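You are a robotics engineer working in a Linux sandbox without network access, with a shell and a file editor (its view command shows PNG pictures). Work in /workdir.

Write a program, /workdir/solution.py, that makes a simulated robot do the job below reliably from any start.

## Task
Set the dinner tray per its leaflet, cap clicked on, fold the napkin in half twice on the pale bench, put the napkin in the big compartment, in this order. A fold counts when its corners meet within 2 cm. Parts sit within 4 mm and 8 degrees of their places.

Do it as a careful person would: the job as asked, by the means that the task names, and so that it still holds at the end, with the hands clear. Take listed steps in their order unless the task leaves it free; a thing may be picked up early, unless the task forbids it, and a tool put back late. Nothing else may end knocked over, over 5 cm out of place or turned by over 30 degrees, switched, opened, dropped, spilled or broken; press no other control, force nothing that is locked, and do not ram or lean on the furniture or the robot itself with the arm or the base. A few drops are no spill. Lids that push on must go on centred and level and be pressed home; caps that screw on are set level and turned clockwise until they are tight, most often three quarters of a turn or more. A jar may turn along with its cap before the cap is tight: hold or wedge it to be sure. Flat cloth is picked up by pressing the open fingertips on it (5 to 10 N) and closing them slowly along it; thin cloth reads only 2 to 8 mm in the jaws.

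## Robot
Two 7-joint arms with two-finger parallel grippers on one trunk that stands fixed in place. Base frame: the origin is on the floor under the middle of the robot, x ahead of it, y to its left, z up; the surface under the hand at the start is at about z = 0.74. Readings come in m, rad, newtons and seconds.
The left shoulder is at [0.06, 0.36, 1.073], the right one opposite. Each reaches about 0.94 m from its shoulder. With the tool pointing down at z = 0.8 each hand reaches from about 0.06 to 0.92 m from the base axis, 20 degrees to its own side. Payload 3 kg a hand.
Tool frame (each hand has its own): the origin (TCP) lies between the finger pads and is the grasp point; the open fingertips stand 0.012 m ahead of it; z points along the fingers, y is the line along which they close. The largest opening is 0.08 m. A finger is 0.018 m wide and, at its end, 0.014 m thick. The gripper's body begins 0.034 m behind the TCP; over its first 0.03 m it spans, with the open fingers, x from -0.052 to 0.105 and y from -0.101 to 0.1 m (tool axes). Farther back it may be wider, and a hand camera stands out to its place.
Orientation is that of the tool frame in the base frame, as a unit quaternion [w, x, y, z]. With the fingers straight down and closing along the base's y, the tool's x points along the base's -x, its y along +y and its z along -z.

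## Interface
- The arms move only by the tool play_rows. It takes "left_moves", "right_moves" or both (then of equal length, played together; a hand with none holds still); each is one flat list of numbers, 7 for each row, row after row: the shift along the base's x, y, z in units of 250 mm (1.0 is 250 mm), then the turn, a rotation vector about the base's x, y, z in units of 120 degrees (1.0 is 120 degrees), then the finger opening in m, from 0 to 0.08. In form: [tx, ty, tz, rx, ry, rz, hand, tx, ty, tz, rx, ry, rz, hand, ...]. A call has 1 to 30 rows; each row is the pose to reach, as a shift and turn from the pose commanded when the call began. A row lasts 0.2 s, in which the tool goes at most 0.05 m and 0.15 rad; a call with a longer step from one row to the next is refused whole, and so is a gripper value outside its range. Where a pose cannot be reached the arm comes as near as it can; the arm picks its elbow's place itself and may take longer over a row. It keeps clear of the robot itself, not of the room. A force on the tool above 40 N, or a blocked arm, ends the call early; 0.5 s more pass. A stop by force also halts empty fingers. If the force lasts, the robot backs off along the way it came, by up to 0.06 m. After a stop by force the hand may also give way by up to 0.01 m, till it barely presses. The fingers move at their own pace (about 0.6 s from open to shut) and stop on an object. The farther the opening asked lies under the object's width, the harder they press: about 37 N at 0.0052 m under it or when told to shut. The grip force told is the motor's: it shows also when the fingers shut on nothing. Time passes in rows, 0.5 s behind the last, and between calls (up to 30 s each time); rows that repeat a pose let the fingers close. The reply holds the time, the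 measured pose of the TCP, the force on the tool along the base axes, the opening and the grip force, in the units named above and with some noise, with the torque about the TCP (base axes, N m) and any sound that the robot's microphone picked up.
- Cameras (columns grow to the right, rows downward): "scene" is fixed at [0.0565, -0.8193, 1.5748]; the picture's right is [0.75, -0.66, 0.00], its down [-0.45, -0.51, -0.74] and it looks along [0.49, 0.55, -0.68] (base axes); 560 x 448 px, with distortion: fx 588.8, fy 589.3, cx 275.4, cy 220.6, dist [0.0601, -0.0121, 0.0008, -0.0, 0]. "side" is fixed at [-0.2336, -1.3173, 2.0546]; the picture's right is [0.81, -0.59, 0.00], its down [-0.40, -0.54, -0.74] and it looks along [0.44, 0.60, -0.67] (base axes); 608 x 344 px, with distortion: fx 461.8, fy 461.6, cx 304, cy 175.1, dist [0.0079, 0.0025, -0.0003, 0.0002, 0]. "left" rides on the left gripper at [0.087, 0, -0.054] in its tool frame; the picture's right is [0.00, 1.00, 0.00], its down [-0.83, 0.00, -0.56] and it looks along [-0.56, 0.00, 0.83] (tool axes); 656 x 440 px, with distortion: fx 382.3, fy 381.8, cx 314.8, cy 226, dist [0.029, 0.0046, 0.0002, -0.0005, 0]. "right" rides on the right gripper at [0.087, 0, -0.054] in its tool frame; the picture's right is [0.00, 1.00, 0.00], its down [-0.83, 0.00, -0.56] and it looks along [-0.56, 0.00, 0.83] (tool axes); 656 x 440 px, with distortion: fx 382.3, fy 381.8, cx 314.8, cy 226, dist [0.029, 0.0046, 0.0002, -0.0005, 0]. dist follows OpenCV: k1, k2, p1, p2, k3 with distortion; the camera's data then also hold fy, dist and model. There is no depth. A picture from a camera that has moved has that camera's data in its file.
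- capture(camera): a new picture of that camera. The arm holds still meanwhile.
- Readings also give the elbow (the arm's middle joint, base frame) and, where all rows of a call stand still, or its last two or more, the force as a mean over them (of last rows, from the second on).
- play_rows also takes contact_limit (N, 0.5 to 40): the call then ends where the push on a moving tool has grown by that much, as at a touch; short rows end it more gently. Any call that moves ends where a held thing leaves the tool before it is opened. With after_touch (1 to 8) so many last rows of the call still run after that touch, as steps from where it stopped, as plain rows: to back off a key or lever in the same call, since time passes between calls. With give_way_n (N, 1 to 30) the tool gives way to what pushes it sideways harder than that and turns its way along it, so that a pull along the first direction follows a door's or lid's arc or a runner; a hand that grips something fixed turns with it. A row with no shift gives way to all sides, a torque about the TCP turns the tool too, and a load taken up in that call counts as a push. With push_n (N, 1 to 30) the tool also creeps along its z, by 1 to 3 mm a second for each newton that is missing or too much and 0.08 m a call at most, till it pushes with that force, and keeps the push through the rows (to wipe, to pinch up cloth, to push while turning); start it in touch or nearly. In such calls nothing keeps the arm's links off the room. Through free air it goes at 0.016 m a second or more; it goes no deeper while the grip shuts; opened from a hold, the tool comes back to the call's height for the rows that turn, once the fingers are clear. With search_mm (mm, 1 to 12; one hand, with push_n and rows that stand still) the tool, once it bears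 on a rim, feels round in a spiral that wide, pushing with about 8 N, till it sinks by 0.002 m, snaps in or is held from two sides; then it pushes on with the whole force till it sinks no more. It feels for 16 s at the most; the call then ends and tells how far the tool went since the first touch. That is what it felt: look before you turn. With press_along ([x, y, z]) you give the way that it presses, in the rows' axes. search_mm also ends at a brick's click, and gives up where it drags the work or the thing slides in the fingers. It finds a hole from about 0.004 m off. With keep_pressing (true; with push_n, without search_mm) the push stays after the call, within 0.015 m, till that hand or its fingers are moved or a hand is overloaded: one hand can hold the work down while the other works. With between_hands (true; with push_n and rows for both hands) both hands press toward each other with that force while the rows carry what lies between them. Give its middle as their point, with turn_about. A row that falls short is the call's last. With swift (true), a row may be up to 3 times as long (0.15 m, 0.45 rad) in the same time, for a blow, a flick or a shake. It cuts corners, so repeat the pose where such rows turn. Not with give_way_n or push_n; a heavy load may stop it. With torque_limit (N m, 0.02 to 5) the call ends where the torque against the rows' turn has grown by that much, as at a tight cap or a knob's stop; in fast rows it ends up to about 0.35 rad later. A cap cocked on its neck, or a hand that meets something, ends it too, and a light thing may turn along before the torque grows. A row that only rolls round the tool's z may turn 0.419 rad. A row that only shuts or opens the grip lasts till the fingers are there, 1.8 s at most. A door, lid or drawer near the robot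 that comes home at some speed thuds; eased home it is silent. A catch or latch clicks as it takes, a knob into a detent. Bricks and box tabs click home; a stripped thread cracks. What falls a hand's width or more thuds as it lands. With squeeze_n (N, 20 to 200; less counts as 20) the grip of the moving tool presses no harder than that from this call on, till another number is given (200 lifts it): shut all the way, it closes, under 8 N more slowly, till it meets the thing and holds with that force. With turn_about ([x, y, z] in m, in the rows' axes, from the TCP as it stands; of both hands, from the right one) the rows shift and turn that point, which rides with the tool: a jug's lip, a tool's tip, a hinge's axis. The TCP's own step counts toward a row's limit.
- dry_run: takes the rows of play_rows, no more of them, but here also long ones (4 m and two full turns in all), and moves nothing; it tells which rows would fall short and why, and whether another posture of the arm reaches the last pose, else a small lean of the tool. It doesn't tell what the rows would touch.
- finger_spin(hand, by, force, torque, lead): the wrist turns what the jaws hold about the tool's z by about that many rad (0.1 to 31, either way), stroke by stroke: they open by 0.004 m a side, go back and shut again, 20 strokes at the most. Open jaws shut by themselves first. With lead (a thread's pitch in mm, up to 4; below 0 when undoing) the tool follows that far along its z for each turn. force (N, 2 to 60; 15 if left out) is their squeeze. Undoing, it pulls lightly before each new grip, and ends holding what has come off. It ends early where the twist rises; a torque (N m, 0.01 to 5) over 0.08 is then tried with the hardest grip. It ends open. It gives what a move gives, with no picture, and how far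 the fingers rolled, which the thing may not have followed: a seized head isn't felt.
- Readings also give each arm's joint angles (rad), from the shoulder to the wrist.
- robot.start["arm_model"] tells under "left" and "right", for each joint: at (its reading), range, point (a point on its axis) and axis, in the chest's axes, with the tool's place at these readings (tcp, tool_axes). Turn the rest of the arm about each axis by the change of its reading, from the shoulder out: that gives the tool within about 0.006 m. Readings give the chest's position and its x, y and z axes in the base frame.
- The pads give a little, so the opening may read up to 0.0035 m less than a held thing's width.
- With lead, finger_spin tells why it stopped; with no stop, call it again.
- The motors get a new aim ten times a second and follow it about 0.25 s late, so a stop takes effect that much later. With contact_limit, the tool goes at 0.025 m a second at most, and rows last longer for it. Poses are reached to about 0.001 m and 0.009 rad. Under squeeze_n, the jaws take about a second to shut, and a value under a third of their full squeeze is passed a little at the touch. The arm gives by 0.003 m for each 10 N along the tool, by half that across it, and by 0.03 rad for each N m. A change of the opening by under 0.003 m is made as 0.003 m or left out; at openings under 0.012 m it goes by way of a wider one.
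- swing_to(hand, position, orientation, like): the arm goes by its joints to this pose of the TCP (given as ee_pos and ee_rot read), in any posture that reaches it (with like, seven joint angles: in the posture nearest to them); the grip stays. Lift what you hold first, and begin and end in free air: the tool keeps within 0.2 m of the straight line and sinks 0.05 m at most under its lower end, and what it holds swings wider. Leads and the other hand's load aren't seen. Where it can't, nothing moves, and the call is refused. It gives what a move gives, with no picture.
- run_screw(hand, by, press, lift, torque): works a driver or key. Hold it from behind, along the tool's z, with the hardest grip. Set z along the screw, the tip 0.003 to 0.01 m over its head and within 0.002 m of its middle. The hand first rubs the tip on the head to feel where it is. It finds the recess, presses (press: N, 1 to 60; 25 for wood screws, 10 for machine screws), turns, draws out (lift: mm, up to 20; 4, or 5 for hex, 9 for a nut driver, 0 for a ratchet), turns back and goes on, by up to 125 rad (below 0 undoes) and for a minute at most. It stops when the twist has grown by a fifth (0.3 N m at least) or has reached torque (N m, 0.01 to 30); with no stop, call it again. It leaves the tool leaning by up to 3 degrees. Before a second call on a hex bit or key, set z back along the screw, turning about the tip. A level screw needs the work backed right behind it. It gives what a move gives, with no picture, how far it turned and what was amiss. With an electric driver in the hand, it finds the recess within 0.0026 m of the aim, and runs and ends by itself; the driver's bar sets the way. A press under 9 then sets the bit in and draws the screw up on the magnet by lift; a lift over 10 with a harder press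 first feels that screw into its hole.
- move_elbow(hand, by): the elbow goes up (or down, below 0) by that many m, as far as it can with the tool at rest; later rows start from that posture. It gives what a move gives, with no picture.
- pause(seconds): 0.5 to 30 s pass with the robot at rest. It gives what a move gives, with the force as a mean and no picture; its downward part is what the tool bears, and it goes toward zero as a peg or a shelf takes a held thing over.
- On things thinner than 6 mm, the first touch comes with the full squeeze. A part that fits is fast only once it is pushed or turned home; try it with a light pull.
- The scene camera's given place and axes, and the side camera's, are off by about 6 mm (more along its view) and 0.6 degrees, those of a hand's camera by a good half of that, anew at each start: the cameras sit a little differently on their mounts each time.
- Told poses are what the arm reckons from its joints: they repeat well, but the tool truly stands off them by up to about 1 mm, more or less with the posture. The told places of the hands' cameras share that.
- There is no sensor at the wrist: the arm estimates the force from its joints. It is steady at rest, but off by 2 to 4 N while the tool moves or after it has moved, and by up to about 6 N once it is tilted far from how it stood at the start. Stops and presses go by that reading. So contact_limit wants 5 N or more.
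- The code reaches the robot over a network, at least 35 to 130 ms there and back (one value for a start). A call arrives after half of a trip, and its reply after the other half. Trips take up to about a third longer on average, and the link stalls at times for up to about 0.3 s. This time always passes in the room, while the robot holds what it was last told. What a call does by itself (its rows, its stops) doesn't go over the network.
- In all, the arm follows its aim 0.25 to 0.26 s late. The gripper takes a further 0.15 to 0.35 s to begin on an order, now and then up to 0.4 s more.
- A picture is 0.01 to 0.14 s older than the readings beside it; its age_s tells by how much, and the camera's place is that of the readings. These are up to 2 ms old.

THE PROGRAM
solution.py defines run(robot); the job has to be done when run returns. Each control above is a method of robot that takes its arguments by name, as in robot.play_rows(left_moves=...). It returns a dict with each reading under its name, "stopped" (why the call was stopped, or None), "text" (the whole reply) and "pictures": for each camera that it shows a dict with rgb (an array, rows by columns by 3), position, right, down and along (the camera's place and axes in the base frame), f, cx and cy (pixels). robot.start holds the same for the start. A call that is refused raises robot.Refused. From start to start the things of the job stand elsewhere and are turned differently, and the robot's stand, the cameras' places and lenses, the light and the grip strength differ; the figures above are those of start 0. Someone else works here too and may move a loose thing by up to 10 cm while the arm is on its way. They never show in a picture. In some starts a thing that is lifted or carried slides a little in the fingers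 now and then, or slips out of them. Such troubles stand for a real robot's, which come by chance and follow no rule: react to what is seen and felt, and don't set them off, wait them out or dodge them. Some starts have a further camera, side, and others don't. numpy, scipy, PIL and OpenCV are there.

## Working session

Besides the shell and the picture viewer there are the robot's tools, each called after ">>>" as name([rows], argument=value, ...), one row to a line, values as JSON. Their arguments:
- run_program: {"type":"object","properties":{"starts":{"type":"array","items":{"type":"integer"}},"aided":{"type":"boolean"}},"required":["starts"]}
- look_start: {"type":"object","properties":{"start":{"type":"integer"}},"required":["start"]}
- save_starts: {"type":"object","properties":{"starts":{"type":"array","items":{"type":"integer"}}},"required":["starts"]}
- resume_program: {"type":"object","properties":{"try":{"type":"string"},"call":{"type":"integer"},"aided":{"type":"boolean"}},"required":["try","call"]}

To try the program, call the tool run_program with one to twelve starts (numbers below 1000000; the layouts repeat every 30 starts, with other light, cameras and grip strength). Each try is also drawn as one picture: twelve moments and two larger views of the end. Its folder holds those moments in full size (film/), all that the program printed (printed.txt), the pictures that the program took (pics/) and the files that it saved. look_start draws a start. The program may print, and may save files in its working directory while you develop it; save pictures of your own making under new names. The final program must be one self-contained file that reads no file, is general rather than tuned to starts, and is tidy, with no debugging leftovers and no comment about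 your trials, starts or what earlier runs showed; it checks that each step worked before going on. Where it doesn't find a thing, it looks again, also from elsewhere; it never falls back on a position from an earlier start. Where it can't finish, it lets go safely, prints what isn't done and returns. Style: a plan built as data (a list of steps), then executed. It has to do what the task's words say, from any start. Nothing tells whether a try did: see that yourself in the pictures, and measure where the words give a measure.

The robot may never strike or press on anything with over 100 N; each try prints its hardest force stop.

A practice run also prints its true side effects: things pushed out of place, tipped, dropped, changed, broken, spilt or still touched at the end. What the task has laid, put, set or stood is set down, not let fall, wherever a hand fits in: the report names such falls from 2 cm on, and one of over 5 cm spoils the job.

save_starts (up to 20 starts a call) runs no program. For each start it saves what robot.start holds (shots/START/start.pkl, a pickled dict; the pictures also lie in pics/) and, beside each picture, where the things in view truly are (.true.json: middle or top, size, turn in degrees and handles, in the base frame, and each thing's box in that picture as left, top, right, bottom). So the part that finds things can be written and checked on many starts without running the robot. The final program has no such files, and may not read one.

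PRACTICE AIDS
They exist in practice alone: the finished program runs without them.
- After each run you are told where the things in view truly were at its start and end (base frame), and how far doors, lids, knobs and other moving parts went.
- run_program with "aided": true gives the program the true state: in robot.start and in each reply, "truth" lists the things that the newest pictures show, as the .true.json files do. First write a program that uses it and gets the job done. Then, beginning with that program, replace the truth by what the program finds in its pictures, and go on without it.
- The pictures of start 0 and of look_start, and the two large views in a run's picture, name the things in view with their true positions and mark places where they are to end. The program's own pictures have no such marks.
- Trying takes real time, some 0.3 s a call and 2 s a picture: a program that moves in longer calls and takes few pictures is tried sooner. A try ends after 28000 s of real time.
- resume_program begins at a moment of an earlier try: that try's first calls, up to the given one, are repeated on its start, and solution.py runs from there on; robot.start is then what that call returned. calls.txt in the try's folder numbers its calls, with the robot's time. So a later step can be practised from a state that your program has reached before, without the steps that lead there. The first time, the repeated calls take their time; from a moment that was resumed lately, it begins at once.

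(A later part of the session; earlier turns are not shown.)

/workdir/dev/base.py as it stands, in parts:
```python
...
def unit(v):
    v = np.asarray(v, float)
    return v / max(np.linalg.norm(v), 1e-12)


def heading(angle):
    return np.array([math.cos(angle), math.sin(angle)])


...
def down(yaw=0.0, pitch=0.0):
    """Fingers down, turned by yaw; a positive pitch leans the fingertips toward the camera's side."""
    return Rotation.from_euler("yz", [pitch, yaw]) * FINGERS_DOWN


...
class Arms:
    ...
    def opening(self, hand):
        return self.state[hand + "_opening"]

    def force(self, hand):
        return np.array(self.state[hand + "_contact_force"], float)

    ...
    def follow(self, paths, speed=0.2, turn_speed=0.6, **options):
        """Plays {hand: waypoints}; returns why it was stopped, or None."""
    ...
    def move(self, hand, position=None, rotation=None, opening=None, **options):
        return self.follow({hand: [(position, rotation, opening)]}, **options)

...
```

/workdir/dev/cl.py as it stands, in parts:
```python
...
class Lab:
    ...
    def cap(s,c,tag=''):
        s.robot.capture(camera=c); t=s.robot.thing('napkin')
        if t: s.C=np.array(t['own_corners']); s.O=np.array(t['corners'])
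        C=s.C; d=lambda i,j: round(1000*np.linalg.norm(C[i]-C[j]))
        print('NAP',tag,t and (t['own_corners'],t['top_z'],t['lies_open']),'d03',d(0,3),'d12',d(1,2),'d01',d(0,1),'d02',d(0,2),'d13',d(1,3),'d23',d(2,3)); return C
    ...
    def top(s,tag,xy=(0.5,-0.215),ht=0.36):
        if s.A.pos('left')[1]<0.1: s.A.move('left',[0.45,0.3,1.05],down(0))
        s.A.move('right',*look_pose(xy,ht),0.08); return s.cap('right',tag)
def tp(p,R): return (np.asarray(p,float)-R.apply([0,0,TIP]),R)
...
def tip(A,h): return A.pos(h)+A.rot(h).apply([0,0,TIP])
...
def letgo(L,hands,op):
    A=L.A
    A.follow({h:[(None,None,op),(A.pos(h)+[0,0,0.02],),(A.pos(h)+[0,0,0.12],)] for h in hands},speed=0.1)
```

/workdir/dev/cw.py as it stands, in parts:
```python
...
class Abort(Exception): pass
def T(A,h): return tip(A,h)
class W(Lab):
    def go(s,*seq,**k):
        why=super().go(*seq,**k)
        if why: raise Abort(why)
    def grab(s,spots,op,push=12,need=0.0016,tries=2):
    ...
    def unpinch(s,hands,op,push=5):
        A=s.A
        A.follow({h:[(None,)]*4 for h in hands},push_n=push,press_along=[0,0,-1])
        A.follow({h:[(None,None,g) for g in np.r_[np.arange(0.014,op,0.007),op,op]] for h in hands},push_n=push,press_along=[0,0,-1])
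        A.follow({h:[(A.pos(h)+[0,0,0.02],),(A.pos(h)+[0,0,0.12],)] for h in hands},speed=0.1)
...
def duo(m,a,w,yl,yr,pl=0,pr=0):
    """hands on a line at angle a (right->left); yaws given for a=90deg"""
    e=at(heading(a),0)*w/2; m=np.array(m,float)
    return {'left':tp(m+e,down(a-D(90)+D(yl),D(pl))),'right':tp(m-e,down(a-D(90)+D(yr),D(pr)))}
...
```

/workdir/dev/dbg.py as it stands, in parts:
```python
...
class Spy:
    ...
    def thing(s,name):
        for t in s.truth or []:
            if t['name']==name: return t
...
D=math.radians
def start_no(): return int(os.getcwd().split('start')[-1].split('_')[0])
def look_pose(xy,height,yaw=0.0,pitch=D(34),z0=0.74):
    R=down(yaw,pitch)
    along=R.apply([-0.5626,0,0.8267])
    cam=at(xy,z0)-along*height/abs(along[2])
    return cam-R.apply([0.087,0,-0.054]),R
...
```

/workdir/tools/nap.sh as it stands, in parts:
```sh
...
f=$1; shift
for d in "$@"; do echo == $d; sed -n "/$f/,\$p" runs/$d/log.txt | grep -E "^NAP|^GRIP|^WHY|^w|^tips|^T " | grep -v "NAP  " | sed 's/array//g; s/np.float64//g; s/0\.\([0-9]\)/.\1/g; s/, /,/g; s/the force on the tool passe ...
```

View /workdir/view/a.png

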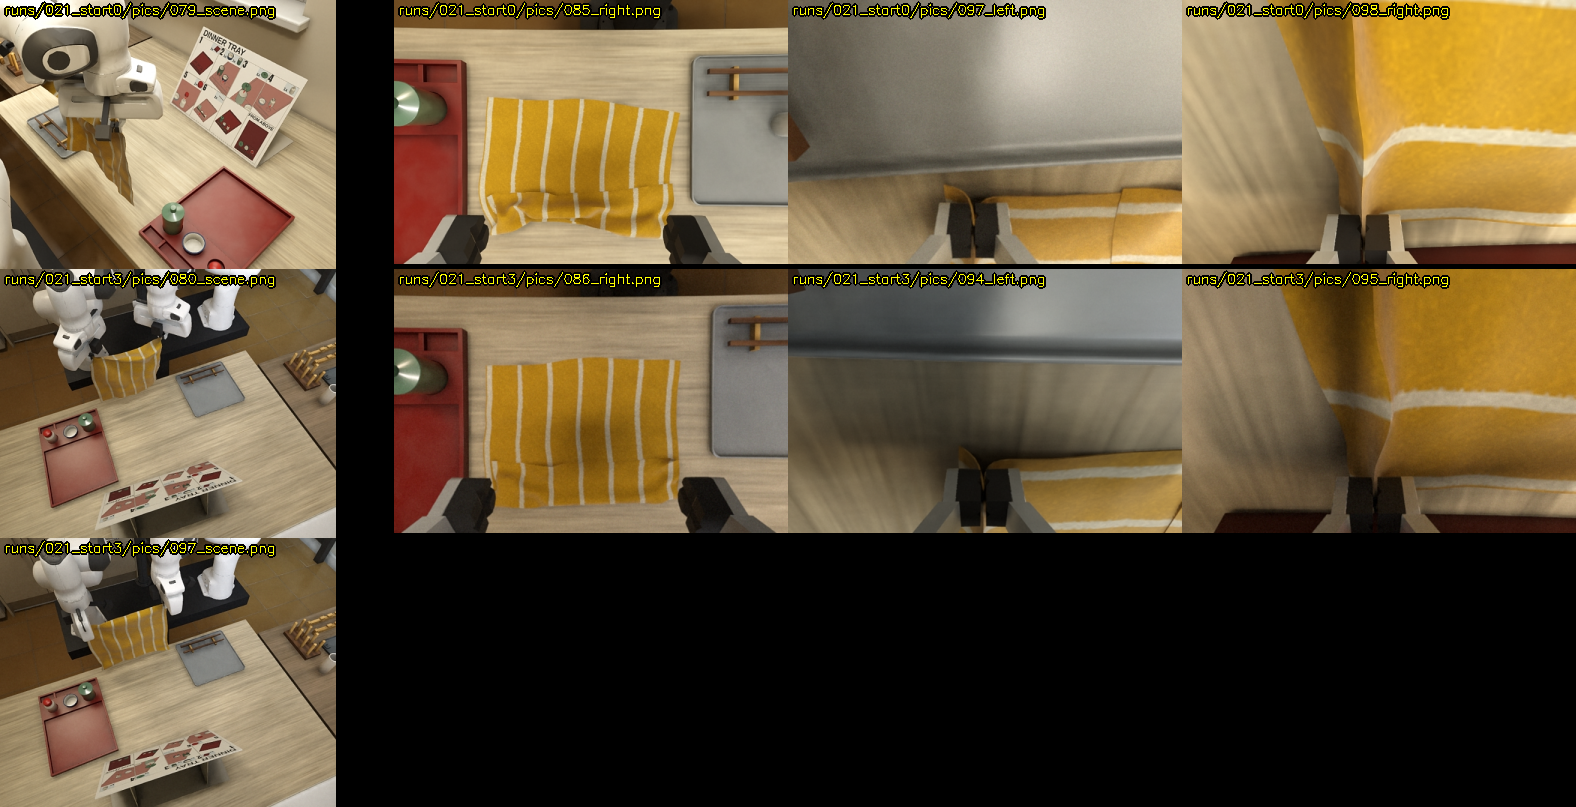

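```bash
cd /workdir
cat >> dev/cw.py <<'E'
def press(s,hands,force=11):
    A=s.A; rest={h:A.force(h)[2] for h in hands}; sunk={h:0.0 for h in hands}; log=[]
    gain={h:np.interp(np.linalg.norm(A.pos(h)[:2]-[0.06,0.36 if h=='left' else -0.36]),[0.4,0.7],[12000,3500]) for h in hands}
    for k in range(8):
        push={h:A.force(h)[2]-rest[h] for h in hands}; log.append([round(float(p)) for p in push.values()])
        step={h:(0.0035 if k==0 else np.clip((force-p)/gain[h],-0.0015,0.002)) for h,p in push.items() if abs(p-force)>3.5}
        if not step: break
        A.follow({h:[(A.pos(h)-[0,0,d],),(None,)] for h,d in step.items()})
        for h,d in step.items(): sunk[h]+=d
    s.presslog=log
    return sunk
def grab3(s,spots,op,force=11,need=0.0016,tries=2,squeeze=40,top=0.7415):
    A=s.A
    A.follow({h:[tp(at(xy,0.80),R)+(op,),tp(at(xy,0.765),R)] for h,(xy,R) in spots.items()})
    todo=dict(spots)
    for k in range(tries):
        A.follow({h:[tp(at(xy,top+0.003),R),(None,)] for h,(xy,R) in todo.items()},speed=0.06)
        sunk=press(s,list(todo),force)
        why=A.follow({h:[(None,None,0)]*2 for h in todo},squeeze_n=squeeze)
        f=[A.force(h)[2] for h in todo]
        A.follow({h:[(A.pos(h)+[0,0,sunk[h]+0.004],)] for h in todo},speed=0.06)
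        print('GRIP',why,s.presslog,f,[(h,A.opening(h),A.state[h+'_grasp_force']) for h in todo])
        todo={h:v for h,v in todo.items() if not need<=A.opening(h)<0.012}
        if not todo: return
        if k<tries-1: A.follow({h:[(None,None,op),tp(at(xy,0.765),R)] for h,(xy,R) in todo.items()})
    raise Abort('pinch')
W.grab=grab3
def unpinch3(s,hands,op,force=6):
    A=s.A
    A.follow({h:[(at(A.pos(h),0.7445+0.012),),(None,)] for h in hands},speed=0.06)
    sunk=press(s,hands,force)
    A.follow({h:[(None,None,op)]*2 for h in hands})
    A.follow({h:[(A.pos(h)+[0,0,0.03],)] for h in hands},speed=0.1)
W.unpinch=unpinch3
E
cat > solution.py <<'E'
import sys; sys.path.insert(0,'/workdir/dev')
from cw import *
def run(robot):
    L=W(robot); A=L.A; side=0.012
    C=L.cap('right','s')
    for op,b in [(.03,.033),(.03,.025),(.03,.02),(.04,.025),(.04,.03),(.024,.027),(.02,.02),(.04,.043),(.03,.025),(.04,.03),(.03,.033),(.03,.028)]:
        l,r=3,2
        u=unit(C[l,:2]-C[r,:2]); n=np.array([u[1],-u[0]]); a0=math.atan2(u[1],u[0]); R=down(a0-D(180))
        sp={'left':(C[l,:2]-side*u+(b-op/2)*n,R),'right':(C[r,:2]+side*u+(b-op/2)*n,R)}
        print('T trial',op,b)
        try: L.grab(sp,op,tries=1)
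        except Abort: pass
        A.follow({h:[(A.pos(h)+[0.02,0,0.05],)] for h in HANDS},speed=0.1)
        C=L.cap('left'); print('T rel',((C[l]-T(A,'left'))*1000).round(),((C[r]-T(A,'right'))*1000).round(),A.opening('left'),A.opening('right'))
        mid=(T(A,'left')+T(A,'right'))/2; w=np.linalg.norm(T(A,'left')-T(A,'right'))
        L.go(duo([0.415,-0.215,0.765],D(90),w,-90,-90),duo([0.42,-0.215,0.75],D(90),w,-90,-90),speed=0.08)
        L.unpinch(HANDS,op+0.01)
        C=L.cap('right'); print('T after',((C[l]-T(A,'left'))*1000).round(),((C[r]-T(A,'right'))*1000).round())
E
```

```text
(no output)
```

>>> resume_program(try="021_start3", call=67, aided=true)

```text
start 3: the program ran to its end; ended at 467 s after 274 calls; force stops 19, the hardest at 44 N; side effects: none; picture: runs/022_start3/film.png
truly, at the start (base frame, m): tea cup middle [0.434, 0.193, 0.78], turned -90.0 degrees; dipping dish middle [0.434, 0.111, 0.757], turned -90.0 degrees; vinegar flask middle [0.433, 0.035, 0.779], turned -90.0 degrees; tea cup lid middle [0.512, 0.152, 0.758], turned -90.0 degrees; walnut chopstick middle [0.345, 0.113, 0.759], turned -90.0 degrees; walnut chopstick middle [0.379, 0.113, 0.759], turned -90.0 degrees; flask cap middle [0.511, 0.062, 0.754], turned -90.0 degrees; napkin middle [0.672, 0.265, 0.757], its own corners [[0.613, 0.327, 0.741], [0.594, 0.187, 0.741], [0.751, 0.199, 0.741], [0.734, 0.344, 0.741]], 25% lying open; pale bench top [0.696, -0.25, 0.74], turned -90.0 degrees; big compartment top [0.576, -0.525, 0.745], turned -90.0 degrees; dinner tray leaflet middle [0.826, -0.26, 0.873], turned -95.0 degrees; grey prep tray middle [0.437, 0.113, 0.748], turned -90.0 degrees; bamboo peg middle [0.509, 0.525, 0.791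], turned -90.0 degrees; bamboo peg middle [0.553, 0.525, 0.791], turned -90.0 degrees; bamboo peg middle [0.465, 0.525, 0.791], turned -90.0 degrees; bamboo peg middle [0.597, 0.525, 0.791], turned -90.0 degrees
truly, at the end (base frame, m): tea cup middle [0.428, -0.451, 0.781], turned -91.0 degrees; dipping dish middle [0.428, -0.525, 0.758], turned -50.0 degrees; vinegar flask middle [0.429, -0.6, 0.78], turned -45.0 degrees; tea cup lid middle [0.428, -0.452, 0.825], turned -124.0 degrees; walnut chopstick middle [0.345, 0.113, 0.759], turned -90.0 degrees; walnut chopstick middle [0.379, 0.113, 0.759], turned -90.0 degrees; flask cap middle [0.429, -0.6, 0.816], turned -45.0 degrees; napkin middle [0.497, -0.211, 0.745], its own corners [[0.536, -0.054, 0.741], [0.493, -0.36, 0.744], [0.41, -0.362, 0.744], [0.398, -0.062, 0.741]], 57% lying open; pale bench top [0.696, -0.25, 0.74], turned -90.0 degrees; big compartment top [0.576, -0.525, 0.745], turned -90.0 degrees; grey prep tray middle [0.437, 0.113, 0.748], turned -90.0 degrees; dinner tray middle [0.521, -0.525, 0.748], turned -90.0 degrees; dinner tray leaflet middle [0.826, -0.26, 0.873], turned -95.0 degrees
```

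```bash
cd /workdir; grep -E "^T |^GRIP" runs/022_start3/log.txt | sed 's/array//g; s/np.float64//g; s/0\.\([0-9]\)/.\1/g; s/, /,/g; s/[()]//g; s/the force on the tool.*measured one/40N/' | cut -c1-200; grep -A14 -m1 "T trial" runs/022_start3/log.txt | sed 's/the force on the tool.*measured one/40N/' | cut -c1-260
```

```text
T trial .03 .033
GRIP None [[0,0],[2,4],[4,14],[8,2],[7,10],[9,2],[6,27],[8,9]] [11.7,2.2] ['left',.0001,.0,'right',.0,31.7]
T rel [-41.   9. -57.] [-37. -12. -56.] .0001 .0
T after [-15.  11. -30.] [-10. -12. -29.]
T trial .03 .025
GRIP None [[0,0],[1,1],[3,2],[6,5],[8,5],[8,8]] [9.8,6.7] ['left',.0,32.2,'right',.0016,41.6]
T rel [-41. -16. -57.] [-9. -4. -6.] .0 .0016
T after [-27. -17. -27.] [ 13. -19. -31.]
T trial .03 .02
GRIP None [[0,0],[1,-15],[3,-30],[4,-30],[6,-30],[6,-29],[8,-29],[8,-29]] [8.9,1.0] ['left',.0,31.8,'right',.0,32.3]
T rel [-33.   9. -58.] [-36.  -5. -73.] .0 .0
T after [-34. -15. -29.] [ 30. -31. -30.]
T trial .04 .025
GRIP None [[0,0],[3,2],[5,4],[7,7],[7,6],[9,6],[10,3],[0,-1]] [5.7,4.6] ['left',.0,3.6,'right',.0023,5.4]
T rel [-34. -10. -61.] [ -2. -13. -12.] .0 .0023
T after [-39. -34. -30.] [-35. -13. -31.]
T trial .04 .03
GRIP None [[0,0],[0,2],[1,4],[5,7],[6,3],[3,14],[0,1],[4,8]] [8.4,4.4] ['left',.0017,4.7,'right',.0022,6.2]
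T rel [-1. 13. -1.] [ -0. -12.  -1.] .0017 .0022
T after [ 10.  25. -28.] [-25. -21. -29.]
T trial .024 .027
GRIP stopped in row 1 right hand: 40N [[0,0],[3,2],[5,3],[6,2],[8,0],[4,9],[6,19],[10,18]] [2.1,.5] ['left',.002,41.3,'right',.002,41.0]
T rel [-8. 13. -9.] [ -9. -10.  -9.] .002 .002
T after [-26.  19. -29.] [-27. -16. -28.]
T trial .02 .02
GRIP None [[0,0],[2,2],[3,14],[4,27],[7,1],[9,3],[7,14],[1,1]] [1.8,-.7] ['left',.0,.0,'right',.0017,6.6]
T rel [-44.   7. -63.] [ -9. -12.  -7.] .0 .0017
T after [-42.  10. -28.] [-20. -14. -29.]
T trial .04 .043
GRIP stopped in row 1 right hand: 40N [[0,0],[2,0],[2,4],[4,2],[1,4],[3,5],[0,-1],[4,1]] [2.4,-.6] ['left',.0022,8.5,'right',.0018,4.8]
T rel [  1.  13. -18.] [ -8. -13.  -9.] .0022 .0018
T after [-35.  25. -27.] [-37. -13. -29.]
T trial .03 .025
GRIP None [[0,0],[0,1],[5,0],[8,1],[-1,5],[1,25],[9,0],[0,4]] [4.1,2.8] ['left',.0016,41.2,'right',.0018,9.1]
T rel [-1.  6. -1.] [ -0. -13.  -1.] .0016 .0018
T after [-21.  13. -31.] [-27. -12. -24.]
T trial .04 .03
GRIP stopped in row 1 right hand: 40N [[0,0],[1,1],[4,2],[7,4],[7,6],[9,6],[9,6],[9,9]] [.7,1.5] ['left',.0022,41.4,'right',.0019,1.4]
T rel [-1. 10. -1.] [-0. -9.  9.] .0022 .0019
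T after [-18.  21. -31.] [-21.  -7. -25.]
T trial .03 .033
GRIP None [[0,0],[1,5],[3,14],[7,2],[-2,1],[3,4],[5,8],[0,2]] [5.9,3.2] ['left',.0019,41.1,'right',.0014,41.1]
T rel [ -2.  15. -16.] [ -8. -10.  -8.] .0019 .0014
T after [-33.  19. -28.] [-28. -10. -29.]
T trial .03 .028
GRIP None [[0,0],[2,3],[4,1],[4,36],[8,4],[12,0],[0,6],[3,0]] [2.9,24.8] ['left',.0017,41.1,'right',.0022,5.3]
T rel [-10.   5. -12.] [ -0. -12.   9.] .0017 .0022
T after [-22.  11. -28.] [-10.  -6. -26.]
T trial 0.03 0.033
  #2 play_rows {} rt=3.4 t=147.9 | l[15] [0.4178, -0.0693, 0.7773] F[-0.4, 0.5, 1.4] o=0.0302 g=0.1 | r[15] [0.4245, -0.3603, 0.7777] F[2.1, 0.4, 0.2] o=0.0302 g=0.1
  #3 play_rows {} rt=2.7 t=149.1 | l[3] [0.4192, -0.068, 0.7562] F[-1.4, -1.3, 1.9] o=0.0302 g=0.1 | r[3] [0.4245, -0.3614, 0.755] F[0.9, 1.2, 0.3] o=0.0302 g=0.0
  #4 play_rows {} rt=3.3 t=150.1 | l[2] [0.4192, -0.0678, 0.7534] F[-1.3, -0.1, 4.3] o=0.0302 g=0.0 | r[2] [0.4254, -0.3602, 0.7537] F[0.8, 0.5, 4.4] o=0.0302 g=0.0
  #5 play_rows {} rt=3.2 t=151.1 | l[2] [0.4192, -0.0679, 0.7534] F[-1.5, 0.3, 6.2] o=0.0302 g=0.1 | r[2] [0.4254, -0.3608, 0.7534] F[-1.7, 1.5, 14.2] o=0.0304 g=0.6
  #6 play_rows {} rt=3.6 t=152.1 | l[2] [0.4194, -0.0681, 0.7533] F[-2.9, 1.7, 10.3] o=0.0302 g=0.0
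  #7 play_rows {} rt=3.6 t=153.1 | r[2] [0.4252, -0.3605, 0.7535] F[-0.3, 1.0, 10.0] o=0.0304 g=0.2
  #8 play_rows {} rt=3.4 t=154.0 | l[2] [0.4194, -0.0681, 0.7533] F[-2.3, 2.0, 10.7] o=0.0302 g=0.0
  #9 play_rows {} rt=3.7 t=155.0 | r[2] [0.4253, -0.3602, 0.7537] F[-3.3, 1.9, 27.4] o=0.0304 g=0.7
  #10 play_rows {} rt=3.5 t=156.0 | l[2] [0.4192, -0.0681, 0.7533] F[-1.1, 1.2, 9.9] o=0.0302 g=0.1 | r[2] [0.4248, -0.3601, 0.7538] F[0.1, 2.3, 9.5] o=0.0304 g=0.1
  #11 play_rows {'squeeze_n': 40} rt=21.1 t=161.8 | l[2] [0.4194, -0.069, 0.7533] F[-1.6, -0.4, 11.7] o=0.0006 g=1.7 | r[2] [0.4249, -0.3604, 0.754] F[0.7, 1.6, 2.2] o=0.0012 g=1.2
  #12 play_rows {} rt=4.0 t=163.1 | l[1] [0.4188, -0.068, 0.7599] F[-1.7, -1.2, 0.0] o=0.0001 g=0.0 | r[1] [0.4253, -0.3611, 0.7598] F[0.1, 2.4, -1.2] o=0.0 g=31.7
GRIP None [[0, 0], [2, 4], [4, 14], [8, 2], [7, 10], [9, 2], [6, 27], [8, 9]] [np.float64(11.7), np.float64(2.2)] [('left', 0.0001, 0.0), ('right', 0.0, 31.7)]
  #13 play_rows {} rt=1.4 t=164.3 | l[3] [0.4391, -0.068, 0.81] F[-1.1, 0.7, 0.1] o=0.0001 g=0.1 | r[3] [0.4446, -0.3603, 0.8094] F[1.3, 1.6, -0.1] o=0.0 g=32.1
  #14 capture {'camera': 'left'} rt=1.9
```

```bash
cd /workdir; python3 - <<'E'
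import numpy as np,re
rng=np.random.default_rng(1)
L=[l for l in open('runs/019_start3/log.txt') if l.startswith('T ')]
rows=[]
for i in range(0,len(L),2):
    x=rng.uniform(0.42,0.57)
    g=lambda l:(l.split()[3],re.findall(r'float64\(([-\d.]+)',l)[0],l.split()[-2])
    rows.append((round(x,3),g(L[i]),g(L[i+1])))
for r in sorted(rows): print(r)
E
grep -E "push_n" runs/01[1-8]_start*/log.txt runs/020*/log.txt | grep -oE "push_n': [0-9]+|r\[[0-9]+\] \[[^]]*\] F\[[^]]*\]" | paste - - | grep "push.*r\[" | awk '{print $2,$4,$5,$9}' | tr -d '[],' | awk '{printf "%s x%.2f y%.2f F%s; ", $1,$2,$3,$4}'; python3 -c "
import pickle;s=pickle.load(open('/workdir/shots/3/start.pkl','rb'));print(s['arm_model']['right'])" | cut -c1-1200
```

```text
(0.424, ('15', '13.3', '0.0016'), ('15', '13.7', '0.0248'))
(0.44, ('15', '13.7', '0.0006'), ('15', '18.4', '0.0018'))
(0.442, ('7', '7.8', '0.0025'), ('7', '3.2', '0.0022'))
(0.451, ('7', '2.9', '0.0024'), ('7', '1.9', '0.002'))
(0.459, ('15', '12.3', '0.0032'), ('15', '14.3', '0.0023'))
(0.462, ('7', '3.0', '0.0026'), ('7', '8.5', '0.0036'))
(0.465, ('7', '4.5', '0.0018'), ('7', '0.7', '0.0026'))
(0.467, ('15', '15.6', '0.0024'), ('15', '7.1', '0.002'))
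(0.469, ('7', '1.7', '0.0'), ('7', '10.9', '0.0026'))
(0.48, ('25', '23.6', '0.0028'), ('25', '27.9', '0.003'))
(0.481, ('15', '14.3', '0.0023'), ('15', '15.3', '0.0022'))
(0.483, ('25', '23.8', '0.0028'), ('25', '23.3', '0.002'))
(0.488, ('15', '1.6', '0.0028'), ('15', '1.2', '0.0026'))
(0.497, ('7', '2.8', '0.0013'), ('7', '3.6', '0.0028'))
(0.501, ('25', '26.0', '0.002'), ('25', '17.8', '0.0022'))
(0.502, ('7', '2.9', '0.0019'), ('7', '6.2', '0.002'))
(0.533, ('15', '12.2', '0.0036'), ('15', '15.3', '0.0018'))
(0.533, ('15', '13.4', '0.0024'), ('15', '13.2', '0.0025'))
(0.538, ('15', '14.2', '0.0028'), ('15', '14.7', '0.0022'))
(0.544, ('7', '4.8', '0.0026'), ('7', '5.4', '0.0018'))
(0.562, ('15', '14.9', '0.002'), ('15', '14.4', '0.0029'))
(0.563, ('15', '14.4', '0.0024'), ('15', '15.5', '0.0028'))
7 x0.42 y-0.12 F6.8; 10 x0.45 y-0.12 F10.0; 15 x0.47 y-0.20 F11.7; 7 x0.50 y-0.27 F6.5; 5 x0.51 y-0.34 F4.9; 20 x0.51 y-0.12 F19.1; 7 x0.61 y0.20 F7.1; 4 x0.63 y0.04 F3.5; 7 x0.63 y0.04 F7.2; 4 x0.47 y-0.35 F6.2; 7 x0.61 y0.20 F6.2; 4 x0.66 y0.05 F3.6; 7 x0.66 y0.05 F7.5; 4 x0.45 y-0.34 F6.4; 7 x0.61 y0.20 F6.9; 4 x0.64 y0.07 F4.8; 7 x0.64 y0.07 F6.7; 4 x0.47 y-0.33 F9.3; 7 x0.61 y0.20 F7.0; 4 x0.67 y0.02 F3.6; 7 x0.66 y0.02 F-0.2; 4 x0.72 y0.08 F3.1; 7 x0.61 y0.20 F6.6; 7 x0.68 y0.06 F8.3; 10 x0.44 y-0.05 F11.4; 7 x0.61 y0.20 F6.8; 7 x0.68 y0.06 F7.0; 10 x0.38 y-0.35 F11.9; 7 x0.61 y0.20 F6.6; 7 x0.68 y0.06 F7.6; 10 x0.52 y-0.33 F10.1; 7 x0.61 y0.20 F7.1; 7 x0.66 y0.07 F6.6; 10 x0.55 y-0.13 F10.6; 12 x0.61 y0.20 F12.2; 12 x0.61 y0.20 F12.4; 5 x0.65 y0.06 F4.4; 5 x0.65 y0.06 F4.5; 12 x0.65 y0.06 F11.8; 12 x0.65 y0.06 F11.6; 12 x0.44 y-0.37 F16.3; 12 x0.44 y-0.37 F2.7; 12 x0.61 y0.20 F11.8; 12 x0.61 y0.20 F12.1; 5 x0.65 y0.06 F5.9; 5 x0.65 y0.06 F5.6; 12 x0.65 y0.06 F11.9;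 12 x0.65 y0.06 F11.2; 5 x0.62 y-0.35 F4.4; 5 x0.62 y-0.35 F4.5; 12 x0.43 y-0.37 F3.5; 12 x0.43 y-0.36 F1.2; 12 x0.61 y0.20 F13.3; 12 x0.61 y0.20 F12.6; 5 x0.65 y0.06 F4.6; 5 x0.65 y0.06 F4.0; 12 x0.66 y0.05 F10.8; 12 x0.66 y0.05 F12.6; 5 x0.58 y-0.35 F5.0; 5 x0.58 y-0.35 F3.9; 12 x0.44 y-0.37 F2.4; 12 x0.44 y-0.37 F23.8; 12 x0.44 y-0.37 F25.4; 12 x0.44 y-0.37 F31.6; 12 x0.61 y0.20 F12.8; 12 x0.61 y0.20 F11.7; 5 x0.65 y0.05 F6.8; 5 x0.65 y0.05 F5.0; 12 x0.66 y0.06 F12.0; 12 x0.66 y0.06 F13.6; 12 x0.44 y-0.36 F4.0; 12 x0.44 y-0.36 F11.6; {'at': [0.09564, 0.22846, 0.08796, 1.97013, -0.02478, 0.9437, 0.19565], 'range': [[-2.86234, 2.86234], [-1.72788, 1.72788], [-2.86234, 2.86234], [0.10472, 3.03687], [-2.86234, 2.86234], [-0.57596, 3.12414], [-3.64774, 2.07694]], 'point': [[0.06, -0.36, 0.0], [0.06, -0.36, 0.0], [0.1313, -0.3532, 0.3078], [0.2102, -0.3383, 0.2892], [0.5631, -0.2703, 0.1307], [0.5631, -0.2703, 0.1307], [0.6495, -0.2532, 0.0237]], 'axis': [[0.0, 0.0, 1.0], [-0.0956, 0.9954, 0.0], [0.2255, 0.0216, 0.974], [-0.1804, 0.9834, 0.0199], [0.7944, 0.1576, -0.5866], [-0.1948, 0.9809, -0.0002], [0.0003, -0.0001, -1.0]], 'slides': [False, False, False, False, False, False, False], 'tcp': [0.6495, -0.2532, -0.0763], 'tool_axes': [[-1.0, -0.0004, -0.0003], [-0.0004, 1.0, -0.0001], [0.0003, -0.0001, -1.0]]}
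```

```bash
cd /workdir
cat > dev/cw.py <<'E'
from cl import *
class Abort(Exception): pass
def T(A,h): return tip(A,h)
DN=[0,0,-1]
class W(Lab):
    def go(s,*seq,**k):
        why=super().go(*seq,**k)
        if why: raise Abort(why)
    def grab(s,spots,op,push=11,need=0.0016,tries=2,top=0.7415):
        A=s.A
        A.follow({h:[tp(at(xy,0.80),R)+(op,),tp(at(xy,0.765),R)] for h,(xy,R) in spots.items()})
        todo=dict(spots)
        for k in range(tries):
            A.follow({h:[tp(at(xy,top+0.004),R)] for h,(xy,R) in todo.items()},speed=0.06)
            A.follow({h:[(None,None,op)]*5 for h in todo},push_n=push,press_along=DN)
            f0=[A.force(h)[2] for h in todo]
            why=A.follow({h:[(None,None,0)]*2 for h in todo},push_n=push,press_along=DN)
            f1=[A.force(h)[2] for h in todo]
            A.follow({h:[(A.pos(h)+[0,0,0.010],)] for h in todo},speed=0.06)
            print('GRIP',why,f0,f1,[(h,A.opening(h),A.state[h+'_grasp_force']) for h in todo])
            todo={h:v for h,v in todo.items() if not need<=A.opening(h)<0.012}
            if not todo: return
            if k<tries-1: A.follow({h:[(None,None,op),tp(at(xy,0.765),R)] for h,(xy,R) in todo.items()})
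        raise Abort('pinch')
    def unpinch(s,hands,op,push=5):
        A=s.A
        A.follow({h:[(None,)]*4 for h in hands},push_n=push,press_along=DN)
        A.follow({h:[(None,None,g) for g in np.r_[np.arange(0.014,op,0.007),op,op]] for h in hands},push_n=push,press_along=DN)
        A.follow({h:[(A.pos(h)+[0,0,0.02],),(A.pos(h)+[0,0,0.12],)] for h in hands},speed=0.1)
    def held(s): print('T held',[(s.A.opening(h),s.A.state[h+'_grasp_force']) for h in HANDS])
def duo(m,a,w,yl,yr,pl=0,pr=0):
    """hands on a line at angle a (right->left); yaws given for a=90deg"""
    e=at(heading(a),0)*w/2; m=np.array(m,float)
    return {'left':tp(m+e,down(a-D(90)+D(yl),D(pl))),'right':tp(m-e,down(a-D(90)+D(yr),D(pr)))}
def tray(L,only=None):
    A=L.A; robot=L.robot; h='right'; vb=robot.verbose; robot.verbose=False
    A.follow({'left':[([0.45,0.45,1.08],down(0))],h:[look_pose([0.48,0.05],0.30,D(40),D(20))]})
    T0=np.array([0.521,-0.525])+(0.05 if start_no()%30==20 else 0)
    Wl={'cup':T0+[-0.093,0.075],'dish':T0+[-0.093,0],'flask':T0+[-0.093,-0.075]}
    jobs=[('tea cup',0.055,0.08,90,Wl['cup'],0.745,90),('dipping dish',0.0265,0.08,50,Wl['dish'],0.745,90),('tea cup lid',0.030,0.04,30,Wl['cup'],0.811,0),
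      ('vinegar flask',0.043,0.07,45,Wl['flask'],0.745,90),('flask cap',0.015,0.06,45,Wl['flask'],0.803,90)]
    for name,gz,op,yaw,goal,gfoot,yaw2 in jobs[:4]:
        A.move(h,*look_pose([0.48,0.05],0.30,D(40),D(20)),op); robot.capture(camera=h); t=robot.thing(name)
        p=at(t['centre'],t['foot_top_z'][0]+gz)
        A.move(h,p+[0,0,0.09],down(D(yaw)),op); A.move(h,p,speed=0.1)
        A.follow({h:[(None,None,0)]*2},squeeze_n=40)
        q=at(goal,gfoot+gz); z=0.865+gz
        A.follow({h:[(at(p,z),),(at(q,z),down(D(yaw2))),(q+[0,0,0.02],)]})
        A.move(h,q-[0,0,0.005],speed=0.025,contact_limit=6)
        A.follow({h:[(None,None,min(op,A.opening(h)+0.015)),(A.pos(h)+[0,0,0.1],)]},squeeze_n=200)
    robot.verbose=vb; print('T tray done at call',robot.n)
def spread(L,x0=0.63,y=-0.215):
    A=L.A
    A.follow({'left':[([0.55,0.5,1.05],down(D(-45)))],'right':[([0.5,0.0,1.0],down(D(45)),0.04)]})
    C=L.cap('left','heap')
    c1=C[1,:2]+0.014
    L.grab({'right':(c1,down(D(45)))},0.04)
    end=c1+(0.035,-0.145)
    A.follow({'right':[(A.pos('right')+[0,0,0.012],),(at(end,0.775),),(at(end,0.76),)]},speed=0.12)
    L.unpinch(['right'],0.04)
    A.follow({'right':[([0.5,-0.15,0.95],)],'left':[look_pose([0.66,0.22],0.36,D(-45),D(25))+(0.08,)]})
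    C=L.cap('left','drawn')
    def spot(i,j,sg):
        u=unit(C[j,:2]-C[i,:2]); n=sg*np.array([-u[1],u[0]])
        return C[i,:2]+0.014*(u+n),down(math.atan2(*(u+n)[::-1]))
    L.grab({'left':spot(0,1,1),'right':spot(1,0,-1)},0.04)
    mid=(T(A,'left')+T(A,'right'))/2; d=T(A,'left')-T(A,'right'); a0=math.atan2(d[1],d[0]); w0=np.linalg.norm(d); print('w0',w0)
    P=lambda x,y,z,a=D(90),w=0.266,yl=-45,yr=45: duo([x,y,z],a,w,yl,yr)
    L.go(P(*mid[:2],0.79,a0,w0),P(*mid[:2],0.91,a0),P(0.56,0.12,1.07,(a0+D(90))/2),P(0.5,-0.05,1.07),P(0.5,y,1.07),P(x0,y,1.06),speed=0.15)
    L.held(); L.cap('scene','hangA')
    L.go(P(x0,y,1.025),P(0.40,y,0.82,yr=0),P(0.355,y,0.79,yr=0),speed=0.1)
    letgo(L,HANDS,0.04)
    return L.top('laid',(0.5,y),0.38)
def fold1(L,C,op=0.04,bite=0.03,side=0.012,w=None,x0=0.575,y=-0.215):
    A=L.A
    far=np.argsort(-C[:,0])[:2]; l,r=sorted(far,key=lambda i:-C[i,1]); fl,fr=3-l,3-r
    u=unit(C[l,:2]-C[r,:2]); n=-np.array([u[1],-u[0]]); a0=math.atan2(u[1],u[0]); R=down(a0-D(180))
    sp={'left':(C[l,:2]-side*u+(bite-op/2)*n,R),'right':(C[r,:2]+side*u+(bite-op/2)*n,R)}
    A.follow({h:[tp(at(p,0.92),R)+(op,)] for h,(p,R) in sp.items()})
    L.grab(sp,op)
    mid=(T(A,'left')+T(A,'right'))/2; w0=np.linalg.norm(T(A,'left')-T(A,'right')); print('w0',w0)
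    w=w or 0.318-2*side
    P=lambda x,y,z,a=D(90),w=w: duo([x,y,z],a,w,-90,-90)
    L.go(P(*mid[:2],0.77,a0,w0),P(0.50,y,0.88),P(0.50,y,1.07),P(x0,y,1.07),speed=0.15)
    L.held(); L.cap('scene','hang1')
    L.go(P(x0,y,1.035),P(x0-0.19,y,0.86),speed=0.1)
    L.go(P(x0-0.16,y,0.88),P(x0-0.09,y,0.815),speed=0.1)
    L.cap('left'); C=L.cap('right','before1')
    u=unit(C[fl,:2]-C[fr,:2]); n=-np.array([u[1],-u[0]]); a=math.atan2(u[1],u[0]); m=(C[fl,:2]+C[fr,:2])/2+0.002*n
    L.go(P(*m,0.75,a),speed=0.08)
    L.cap('right','down1'); print('tips',T(A,'left'),T(A,'right'))
    letgo(L,HANDS,op)
    return L.top('fold1',(0.47,y))
def fold2(L,C,op=0.055,bite=0.045,side=0.012,x0=0.41,y=-0.19):
    A=L.A; O=L.O
    l=np.argsort(-C[:,1])[:2]; free=[i for i in range(4) if i not in l]
    far=C[l,:2].mean(0); near=O[np.argmax(-O[:,0]+O[:,1]),:2]
    e=unit(far-near); n=np.array([e[1],-e[0]]); a=math.atan2(e[1],e[0]); ic=bite-op/2
    pn=near+side*e+ic*n; pf=far-side*e+ic*n; w=np.linalg.norm(pf-pn); m=(pn+pf)/2; print('w2',w,near,far)
    Q=lambda x,y,z,a=D(90),w=w,p=-15: duo([x,y,z],a,w,-90,90,p,p)
    L.go(Q(0.52,-0.08,0.95,D(90),0.4),Q(0.52,m[1],0.88,(a+D(90))/2,0.24),Q(m[0],m[1],0.82,a,0.16))
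    sp={'left':(pf,down(a-D(180),D(-15))),'right':(pn,down(a,D(-15)))}
    L.grab(sp,op,need=0.0027,top=0.744,tries=1)
    L.cap('left','pinched2')
    L.go(Q(*m,0.80,a),speed=0.1); L.cap('left','lifted2'); L.cap('right'); L.held()
    L.go(Q(m[0],m[1]-0.02,0.90,a,p=-22),Q(m[0],m[1]-0.04,1.06,a+D(20),p=-22),Q(m[0],m[1]-0.07,1.06,D(60),p=-22),Q(x0,y,1.06),speed=0.12)
    L.held(); L.cap('scene','hang2')
    L.go(Q(x0,y,1.02),Q(x0+0.18,y,0.855),speed=0.1)
    L.go(Q(x0+0.15,y,0.87),Q(x0+0.09,y,0.815),speed=0.1)
    L.cap('left'); C=L.cap('right','before2')
    t=C[free,:2].mean(0)+[0.003,-(side+w/2)]
    L.go(Q(*t,0.755),speed=0.08)
    L.cap('right','down2'); print('tips',T(A,'left'),T(A,'right'))
    letgo(L,HANDS,op)
    L.go(Q(0.5,-0.1,1.0,D(90),0.5))
    return L.top('fold2',(0.48,-0.22),0.3)
E
cat > solution.py <<'E'
import sys; sys.path.insert(0,'/workdir/dev')
from cw import *
def run(robot):
    L=W(robot); v={0:0,1:1,3:2,4:3}[start_no()]
    try:
        tray(L)
        C=spread(L)
        print('T laid at call',L.robot.n)
        C=fold1(L,C,op=[0.04,0.04,0.032,0.04][v],bite=[0.03,0.03,0.028,0.035][v])
        print('T fold1 at call',L.robot.n)
        C=fold2(L,C,op=[0.055,0.045,0.055,0.045][v],bite=[0.045,0.04,0.058,0.048][v])
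        print('T fold2 at call',L.robot.n)
    except Abort as e: print('WHY abort',e)
E
```

```text
(no output)
```

>>> run_program(starts=[0,1,3,4], aided=true)

```text
start 0: the program ran to its end; ended at 208 s after 99 calls; force stops 1, the hardest at 40 N; side effects: dn napkin is still touched; picture: runs/023_start0/film.png
truly, at the start (base frame, m): tea cup middle [0.459, 0.168, 0.78], turned -90.0 degrees; dipping dish middle [0.459, 0.086, 0.757], turned -90.0 degrees; vinegar flask middle [0.459, 0.01, 0.779], turned -90.0 degrees; tea cup lid middle [0.537, 0.128, 0.758], turned -90.0 degrees; walnut chopstick middle [0.37, 0.088, 0.759], turned -90.0 degrees; walnut chopstick middle [0.404, 0.088, 0.759], turned -90.0 degrees; flask cap middle [0.537, 0.038, 0.754], turned -90.0 degrees; napkin middle [0.672, 0.264, 0.757], its own corners [[0.613, 0.327, 0.741], [0.594, 0.187, 0.741], [0.751, 0.198, 0.741], [0.734, 0.344, 0.741]], 25% lying open; pale bench top [0.696, -0.25, 0.74], turned -90.0 degrees; big compartment top [0.576, -0.525, 0.745], turned -90.0 degrees; bamboo peg middle [0.597, 0.525, 0.791], turned -90.0 degrees; bamboo peg middle [0.553, 0.525, 0.791], turned -90.0 degrees; bamboo peg middle [0.509, 0.525, 0.791], turned -90.0 degrees; chopstick cup middle [0.686, 0.548, 0.79], turned -90.0 degrees; bamboo peg middle [0.597, 0.57, 0.791], turned -90.0 degrees; bamboo peg middle [0.465, 0.525, 0.791], turned -90.0 degrees
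truly, at the end (base frame, m): tea cup middle [0.406, -0.487, 0.781], turned -85.0 degrees; dipping dish middle [0.41, -0.56, 0.758], turned -47.0 degrees; vinegar flask middle [0.414, -0.635, 0.78], turned -42.0 degrees; tea cup lid middle [0.405, -0.487, 0.825], turned -116.0 degrees; walnut chopstick middle [0.37, 0.088, 0.759], turned -90.0 degrees; walnut chopstick middle [0.404, 0.088, 0.759], turned -90.0 degrees; flask cap middle [0.537, 0.038, 0.754], turned -90.0 degrees; napkin middle [0.456, -0.283, 0.753], its own corners [[0.46, -0.297, 0.756], [0.381, -0.325, 0.741], [0.394, -0.16, 0.741], [0.401, -0.214, 0.769]], 27% lying open; pale bench top [0.696, -0.25, 0.74], turned -90.0 degrees; big compartment top [0.558, -0.553, 0.745], turned -87.0 degrees; dinner tray middle [0.503, -0.556, 0.748], turned -87.0 degrees; grey prep tray middle [0.462, 0.088, 0.748], turned -90.0 degrees

start 1: the program ran to its end; ended at 188 s after 88 calls; force stops 0; side effects: dn napkin is still touched; picture: runs/023_start1/film.png
truly, at the start (base frame, m): tea cup middle [0.444, 0.179, 0.78], turned -92.0 degrees; dipping dish middle [0.441, 0.097, 0.757], turned -92.0 degrees; vinegar flask middle [0.439, 0.021, 0.779], turned -92.0 degrees; tea cup lid middle [0.52, 0.137, 0.758], turned -92.0 degrees; walnut chopstick middle [0.352, 0.102, 0.759], turned -92.0 degrees; walnut chopstick middle [0.386, 0.101, 0.759], turned -92.0 degrees; flask cap middle [0.518, 0.047, 0.754], turned -92.0 degrees; napkin middle [0.672, 0.264, 0.757], its own corners [[0.613, 0.327, 0.741], [0.594, 0.187, 0.741], [0.751, 0.198, 0.741], [0.734, 0.344, 0.741]], 25% lying open; pale bench top [0.696, -0.25, 0.74], turned -90.0 degrees; big compartment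 top [0.576, -0.525, 0.745], turned -90.0 degrees; grey prep tray middle [0.444, 0.099, 0.748], turned -92.0 degrees; bamboo peg middle [0.553, 0.525, 0.791], turned -90.0 degrees; bamboo peg middle [0.597, 0.525, 0.791], turned -90.0 degrees; bamboo peg middle [0.509, 0.525, 0.791], turned -90.0 degrees; bamboo peg middle [0.465, 0.525, 0.791], turned -90.0 degrees; dinner tray leaflet middle [0.876, -0.372, 0.873], turned -92.0 degrees
truly, at the end (base frame, m): tea cup middle [0.429, -0.45, 0.781], turned -92.0 degrees; dipping dish middle [0.429, -0.525, 0.758], turned -45.0 degrees; vinegar flask middle [0.428, -0.599, 0.78], turned -47.0 degrees; tea cup lid middle [0.429, -0.45, 0.825], turned -122.0 degrees; walnut chopstick middle [0.352, 0.102, 0.759], turned -92.0 degrees; walnut chopstick middle [0.386, 0.101, 0.759], turned -92.0 degrees; flask cap middle [0.518, 0.047, 0.754], turned -92.0 degrees; napkin middle [0.499, -0.203, 0.744], its own corners [[0.561, -0.051, 0.741], [0.544, -0.363, 0.741], [0.582, -0.353, 0.741], [0.567, -0.082, 0.747]], 51% lying open; pale bench top [0.696, -0.25, 0.74], turned -90.0 degrees; big compartment top [0.576, -0.525, 0.745], turned -90.0 degrees; grey prep tray middle [0.444, 0.099, 0.748], turned -92.0 degrees; dinner tray leaflet middle [0.876, -0.372, 0.873], turned -92.0 degrees; dinner tray middle [0.521, -0.525, 0.748], turned -90.0 degrees

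start 3: the program ran to its end; ended at 142 s after 70 calls; force stops 1, the hardest at 40 N; side effects: dn napkin is still touched; picture: runs/023_start3/film.png
truly, at the start (base frame, m): tea cup middle [0.434, 0.193, 0.78], turned -90.0 degrees; dipping dish middle [0.434, 0.111, 0.757], turned -90.0 degrees; vinegar flask middle [0.433, 0.035, 0.779], turned -90.0 degrees; tea cup lid middle [0.512, 0.152, 0.758], turned -90.0 degrees; walnut chopstick middle [0.345, 0.113, 0.759], turned -90.0 degrees; walnut chopstick middle [0.379, 0.113, 0.759], turned -90.0 degrees; flask cap middle [0.511, 0.062, 0.754], turned -90.0 degrees; napkin middle [0.672, 0.265, 0.757], its own corners [[0.613, 0.327, 0.741], [0.594, 0.187, 0.741], [0.751, 0.199, 0.741], [0.734, 0.344, 0.741]], 25% lying open; pale bench top [0.696, -0.25, 0.74], turned -90.0 degrees; big compartment top [0.576, -0.525, 0.745], turned -90.0 degrees; dinner tray leaflet middle [0.826, -0.26, 0.873], turned -95.0 degrees; grey prep tray middle [0.437, 0.113, 0.748], turned -90.0 degrees; bamboo peg middle [0.509, 0.525, 0.791], turned -90.0 degrees; bamboo peg middle [0.553, 0.525, 0.791], turned -90.0 degrees; bamboo peg middle [0.465, 0.525, 0.791], turned -90.0 degrees; bamboo peg middle [0.597, 0.525, 0.791], turned -90.0 degrees
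truly, at the end (base frame, m): tea cup middle [0.428, -0.449, 0.781], turned -91.0 degrees; dipping dish middle [0.434, 0.139, 0.757], turned -89.0 degrees; vinegar flask middle [0.428, -0.599, 0.78], turned -45.0 degrees; tea cup lid middle [0.428, -0.45, 0.825], turned -120.0 degrees; walnut chopstick middle [0.345, 0.113, 0.759], turned -90.0 degrees; walnut chopstick middle [0.379, 0.113, 0.759], turned -90.0 degrees; flask cap middle [0.511, 0.062, 0.754], turned -90.0 degrees; napkin middle [0.475, -0.234, 0.742], its own corners [[0.332, -0.055, 0.741], [0.315, -0.373, 0.744], [0.586, -0.389, 0.74], [0.64, -0.098, 0.741]], 94% lying open; pale bench top [0.696, -0.25, 0.74], turned -90.0 degrees; big compartment top [0.576, -0.525, 0.745], turned -90.0 degrees; dinner tray middle [0.521, -0.525, 0.748], turned -90.0 degrees; grey prep tray middle [0.437, 0.113, 0.748], turned -90.0 degrees; dinner tray leaflet middle [0.826, -0.26, 0.873], turned -95.0 degrees

start 4: the program ran to its end; ended at 177 s after 83 calls; force stops 0; side effects: dn napkin is still touched; picture: runs/023_start4/film.png
truly, at the start (base frame, m): tea cup middle [0.45, 0.169, 0.78], turned -92.0 degrees; dipping dish middle [0.447, 0.087, 0.757], turned -92.0 degrees; vinegar flask middle [0.444, 0.012, 0.779], turned -92.0 degrees; tea cup lid middle [0.526, 0.127, 0.758], turned -92.0 degrees; walnut chopstick middle [0.358, 0.093, 0.759], turned -92.0 degrees; walnut chopstick middle [0.392, 0.091, 0.759], turned -92.0 degrees; flask cap middle [0.523, 0.037, 0.754], turned -92.0 degrees; napkin middle [0.672, 0.264, 0.757], its own corners [[0.613, 0.327, 0.741], [0.594, 0.187, 0.741], [0.751, 0.198, 0.741], [0.734, 0.344, 0.741]], 25% lying open; pale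 bench top [0.696, -0.25, 0.74], turned -90.0 degrees; big compartment top [0.576, -0.525, 0.745], turned -90.0 degrees; grey prep tray middle [0.45, 0.089, 0.748], turned -92.0 degrees; dinner tray leaflet middle [0.847, -0.306, 0.873], turned -97.0 degrees; dinner tray middle [0.521, -0.525, 0.748], turned -90.0 degrees; bamboo peg middle [0.509, 0.525, 0.791], turned -90.0 degrees; bamboo peg middle [0.465, 0.525, 0.791], turned -90.0 degrees; bamboo peg middle [0.553, 0.525, 0.791], turned -90.0 degrees
truly, at the end (base frame, m): tea cup middle [0.428, -0.45, 0.781], turned -92.0 degrees; dipping dish middle [0.428, -0.525, 0.758], turned -52.0 degrees; vinegar flask middle [0.429, -0.6, 0.78], turned -47.0 degrees; tea cup lid middle [0.428, -0.45, 0.825], turned -122.0 degrees; walnut chopstick middle [0.358, 0.093, 0.759], turned -92.0 degrees; walnut chopstick middle [0.392, 0.091, 0.759], turned -92.0 degrees; flask cap middle [0.523, 0.037, 0.754], turned -92.0 degrees; napkin middle [0.526, -0.196, 0.744], its own corners [[0.59, -0.046, 0.741], [0.585, -0.352, 0.741], [0.603, -0.352, 0.741], [0.612, -0.065, 0.741]], 50% lying open; pale bench top [0.696, -0.25, 0.74], turned -90.0 degrees; big compartment top [0.576, -0.525, 0.745], turned -90.0 degrees; grey prep tray middle [0.45, 0.089, 0.748], turned -92.0 degrees; dinner tray leaflet middle [0.847, -0.306, 0.873], turned -97.0 degrees; dinner tray middle [0.521, -0.525, 0.748], turned -90.0 degrees
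```

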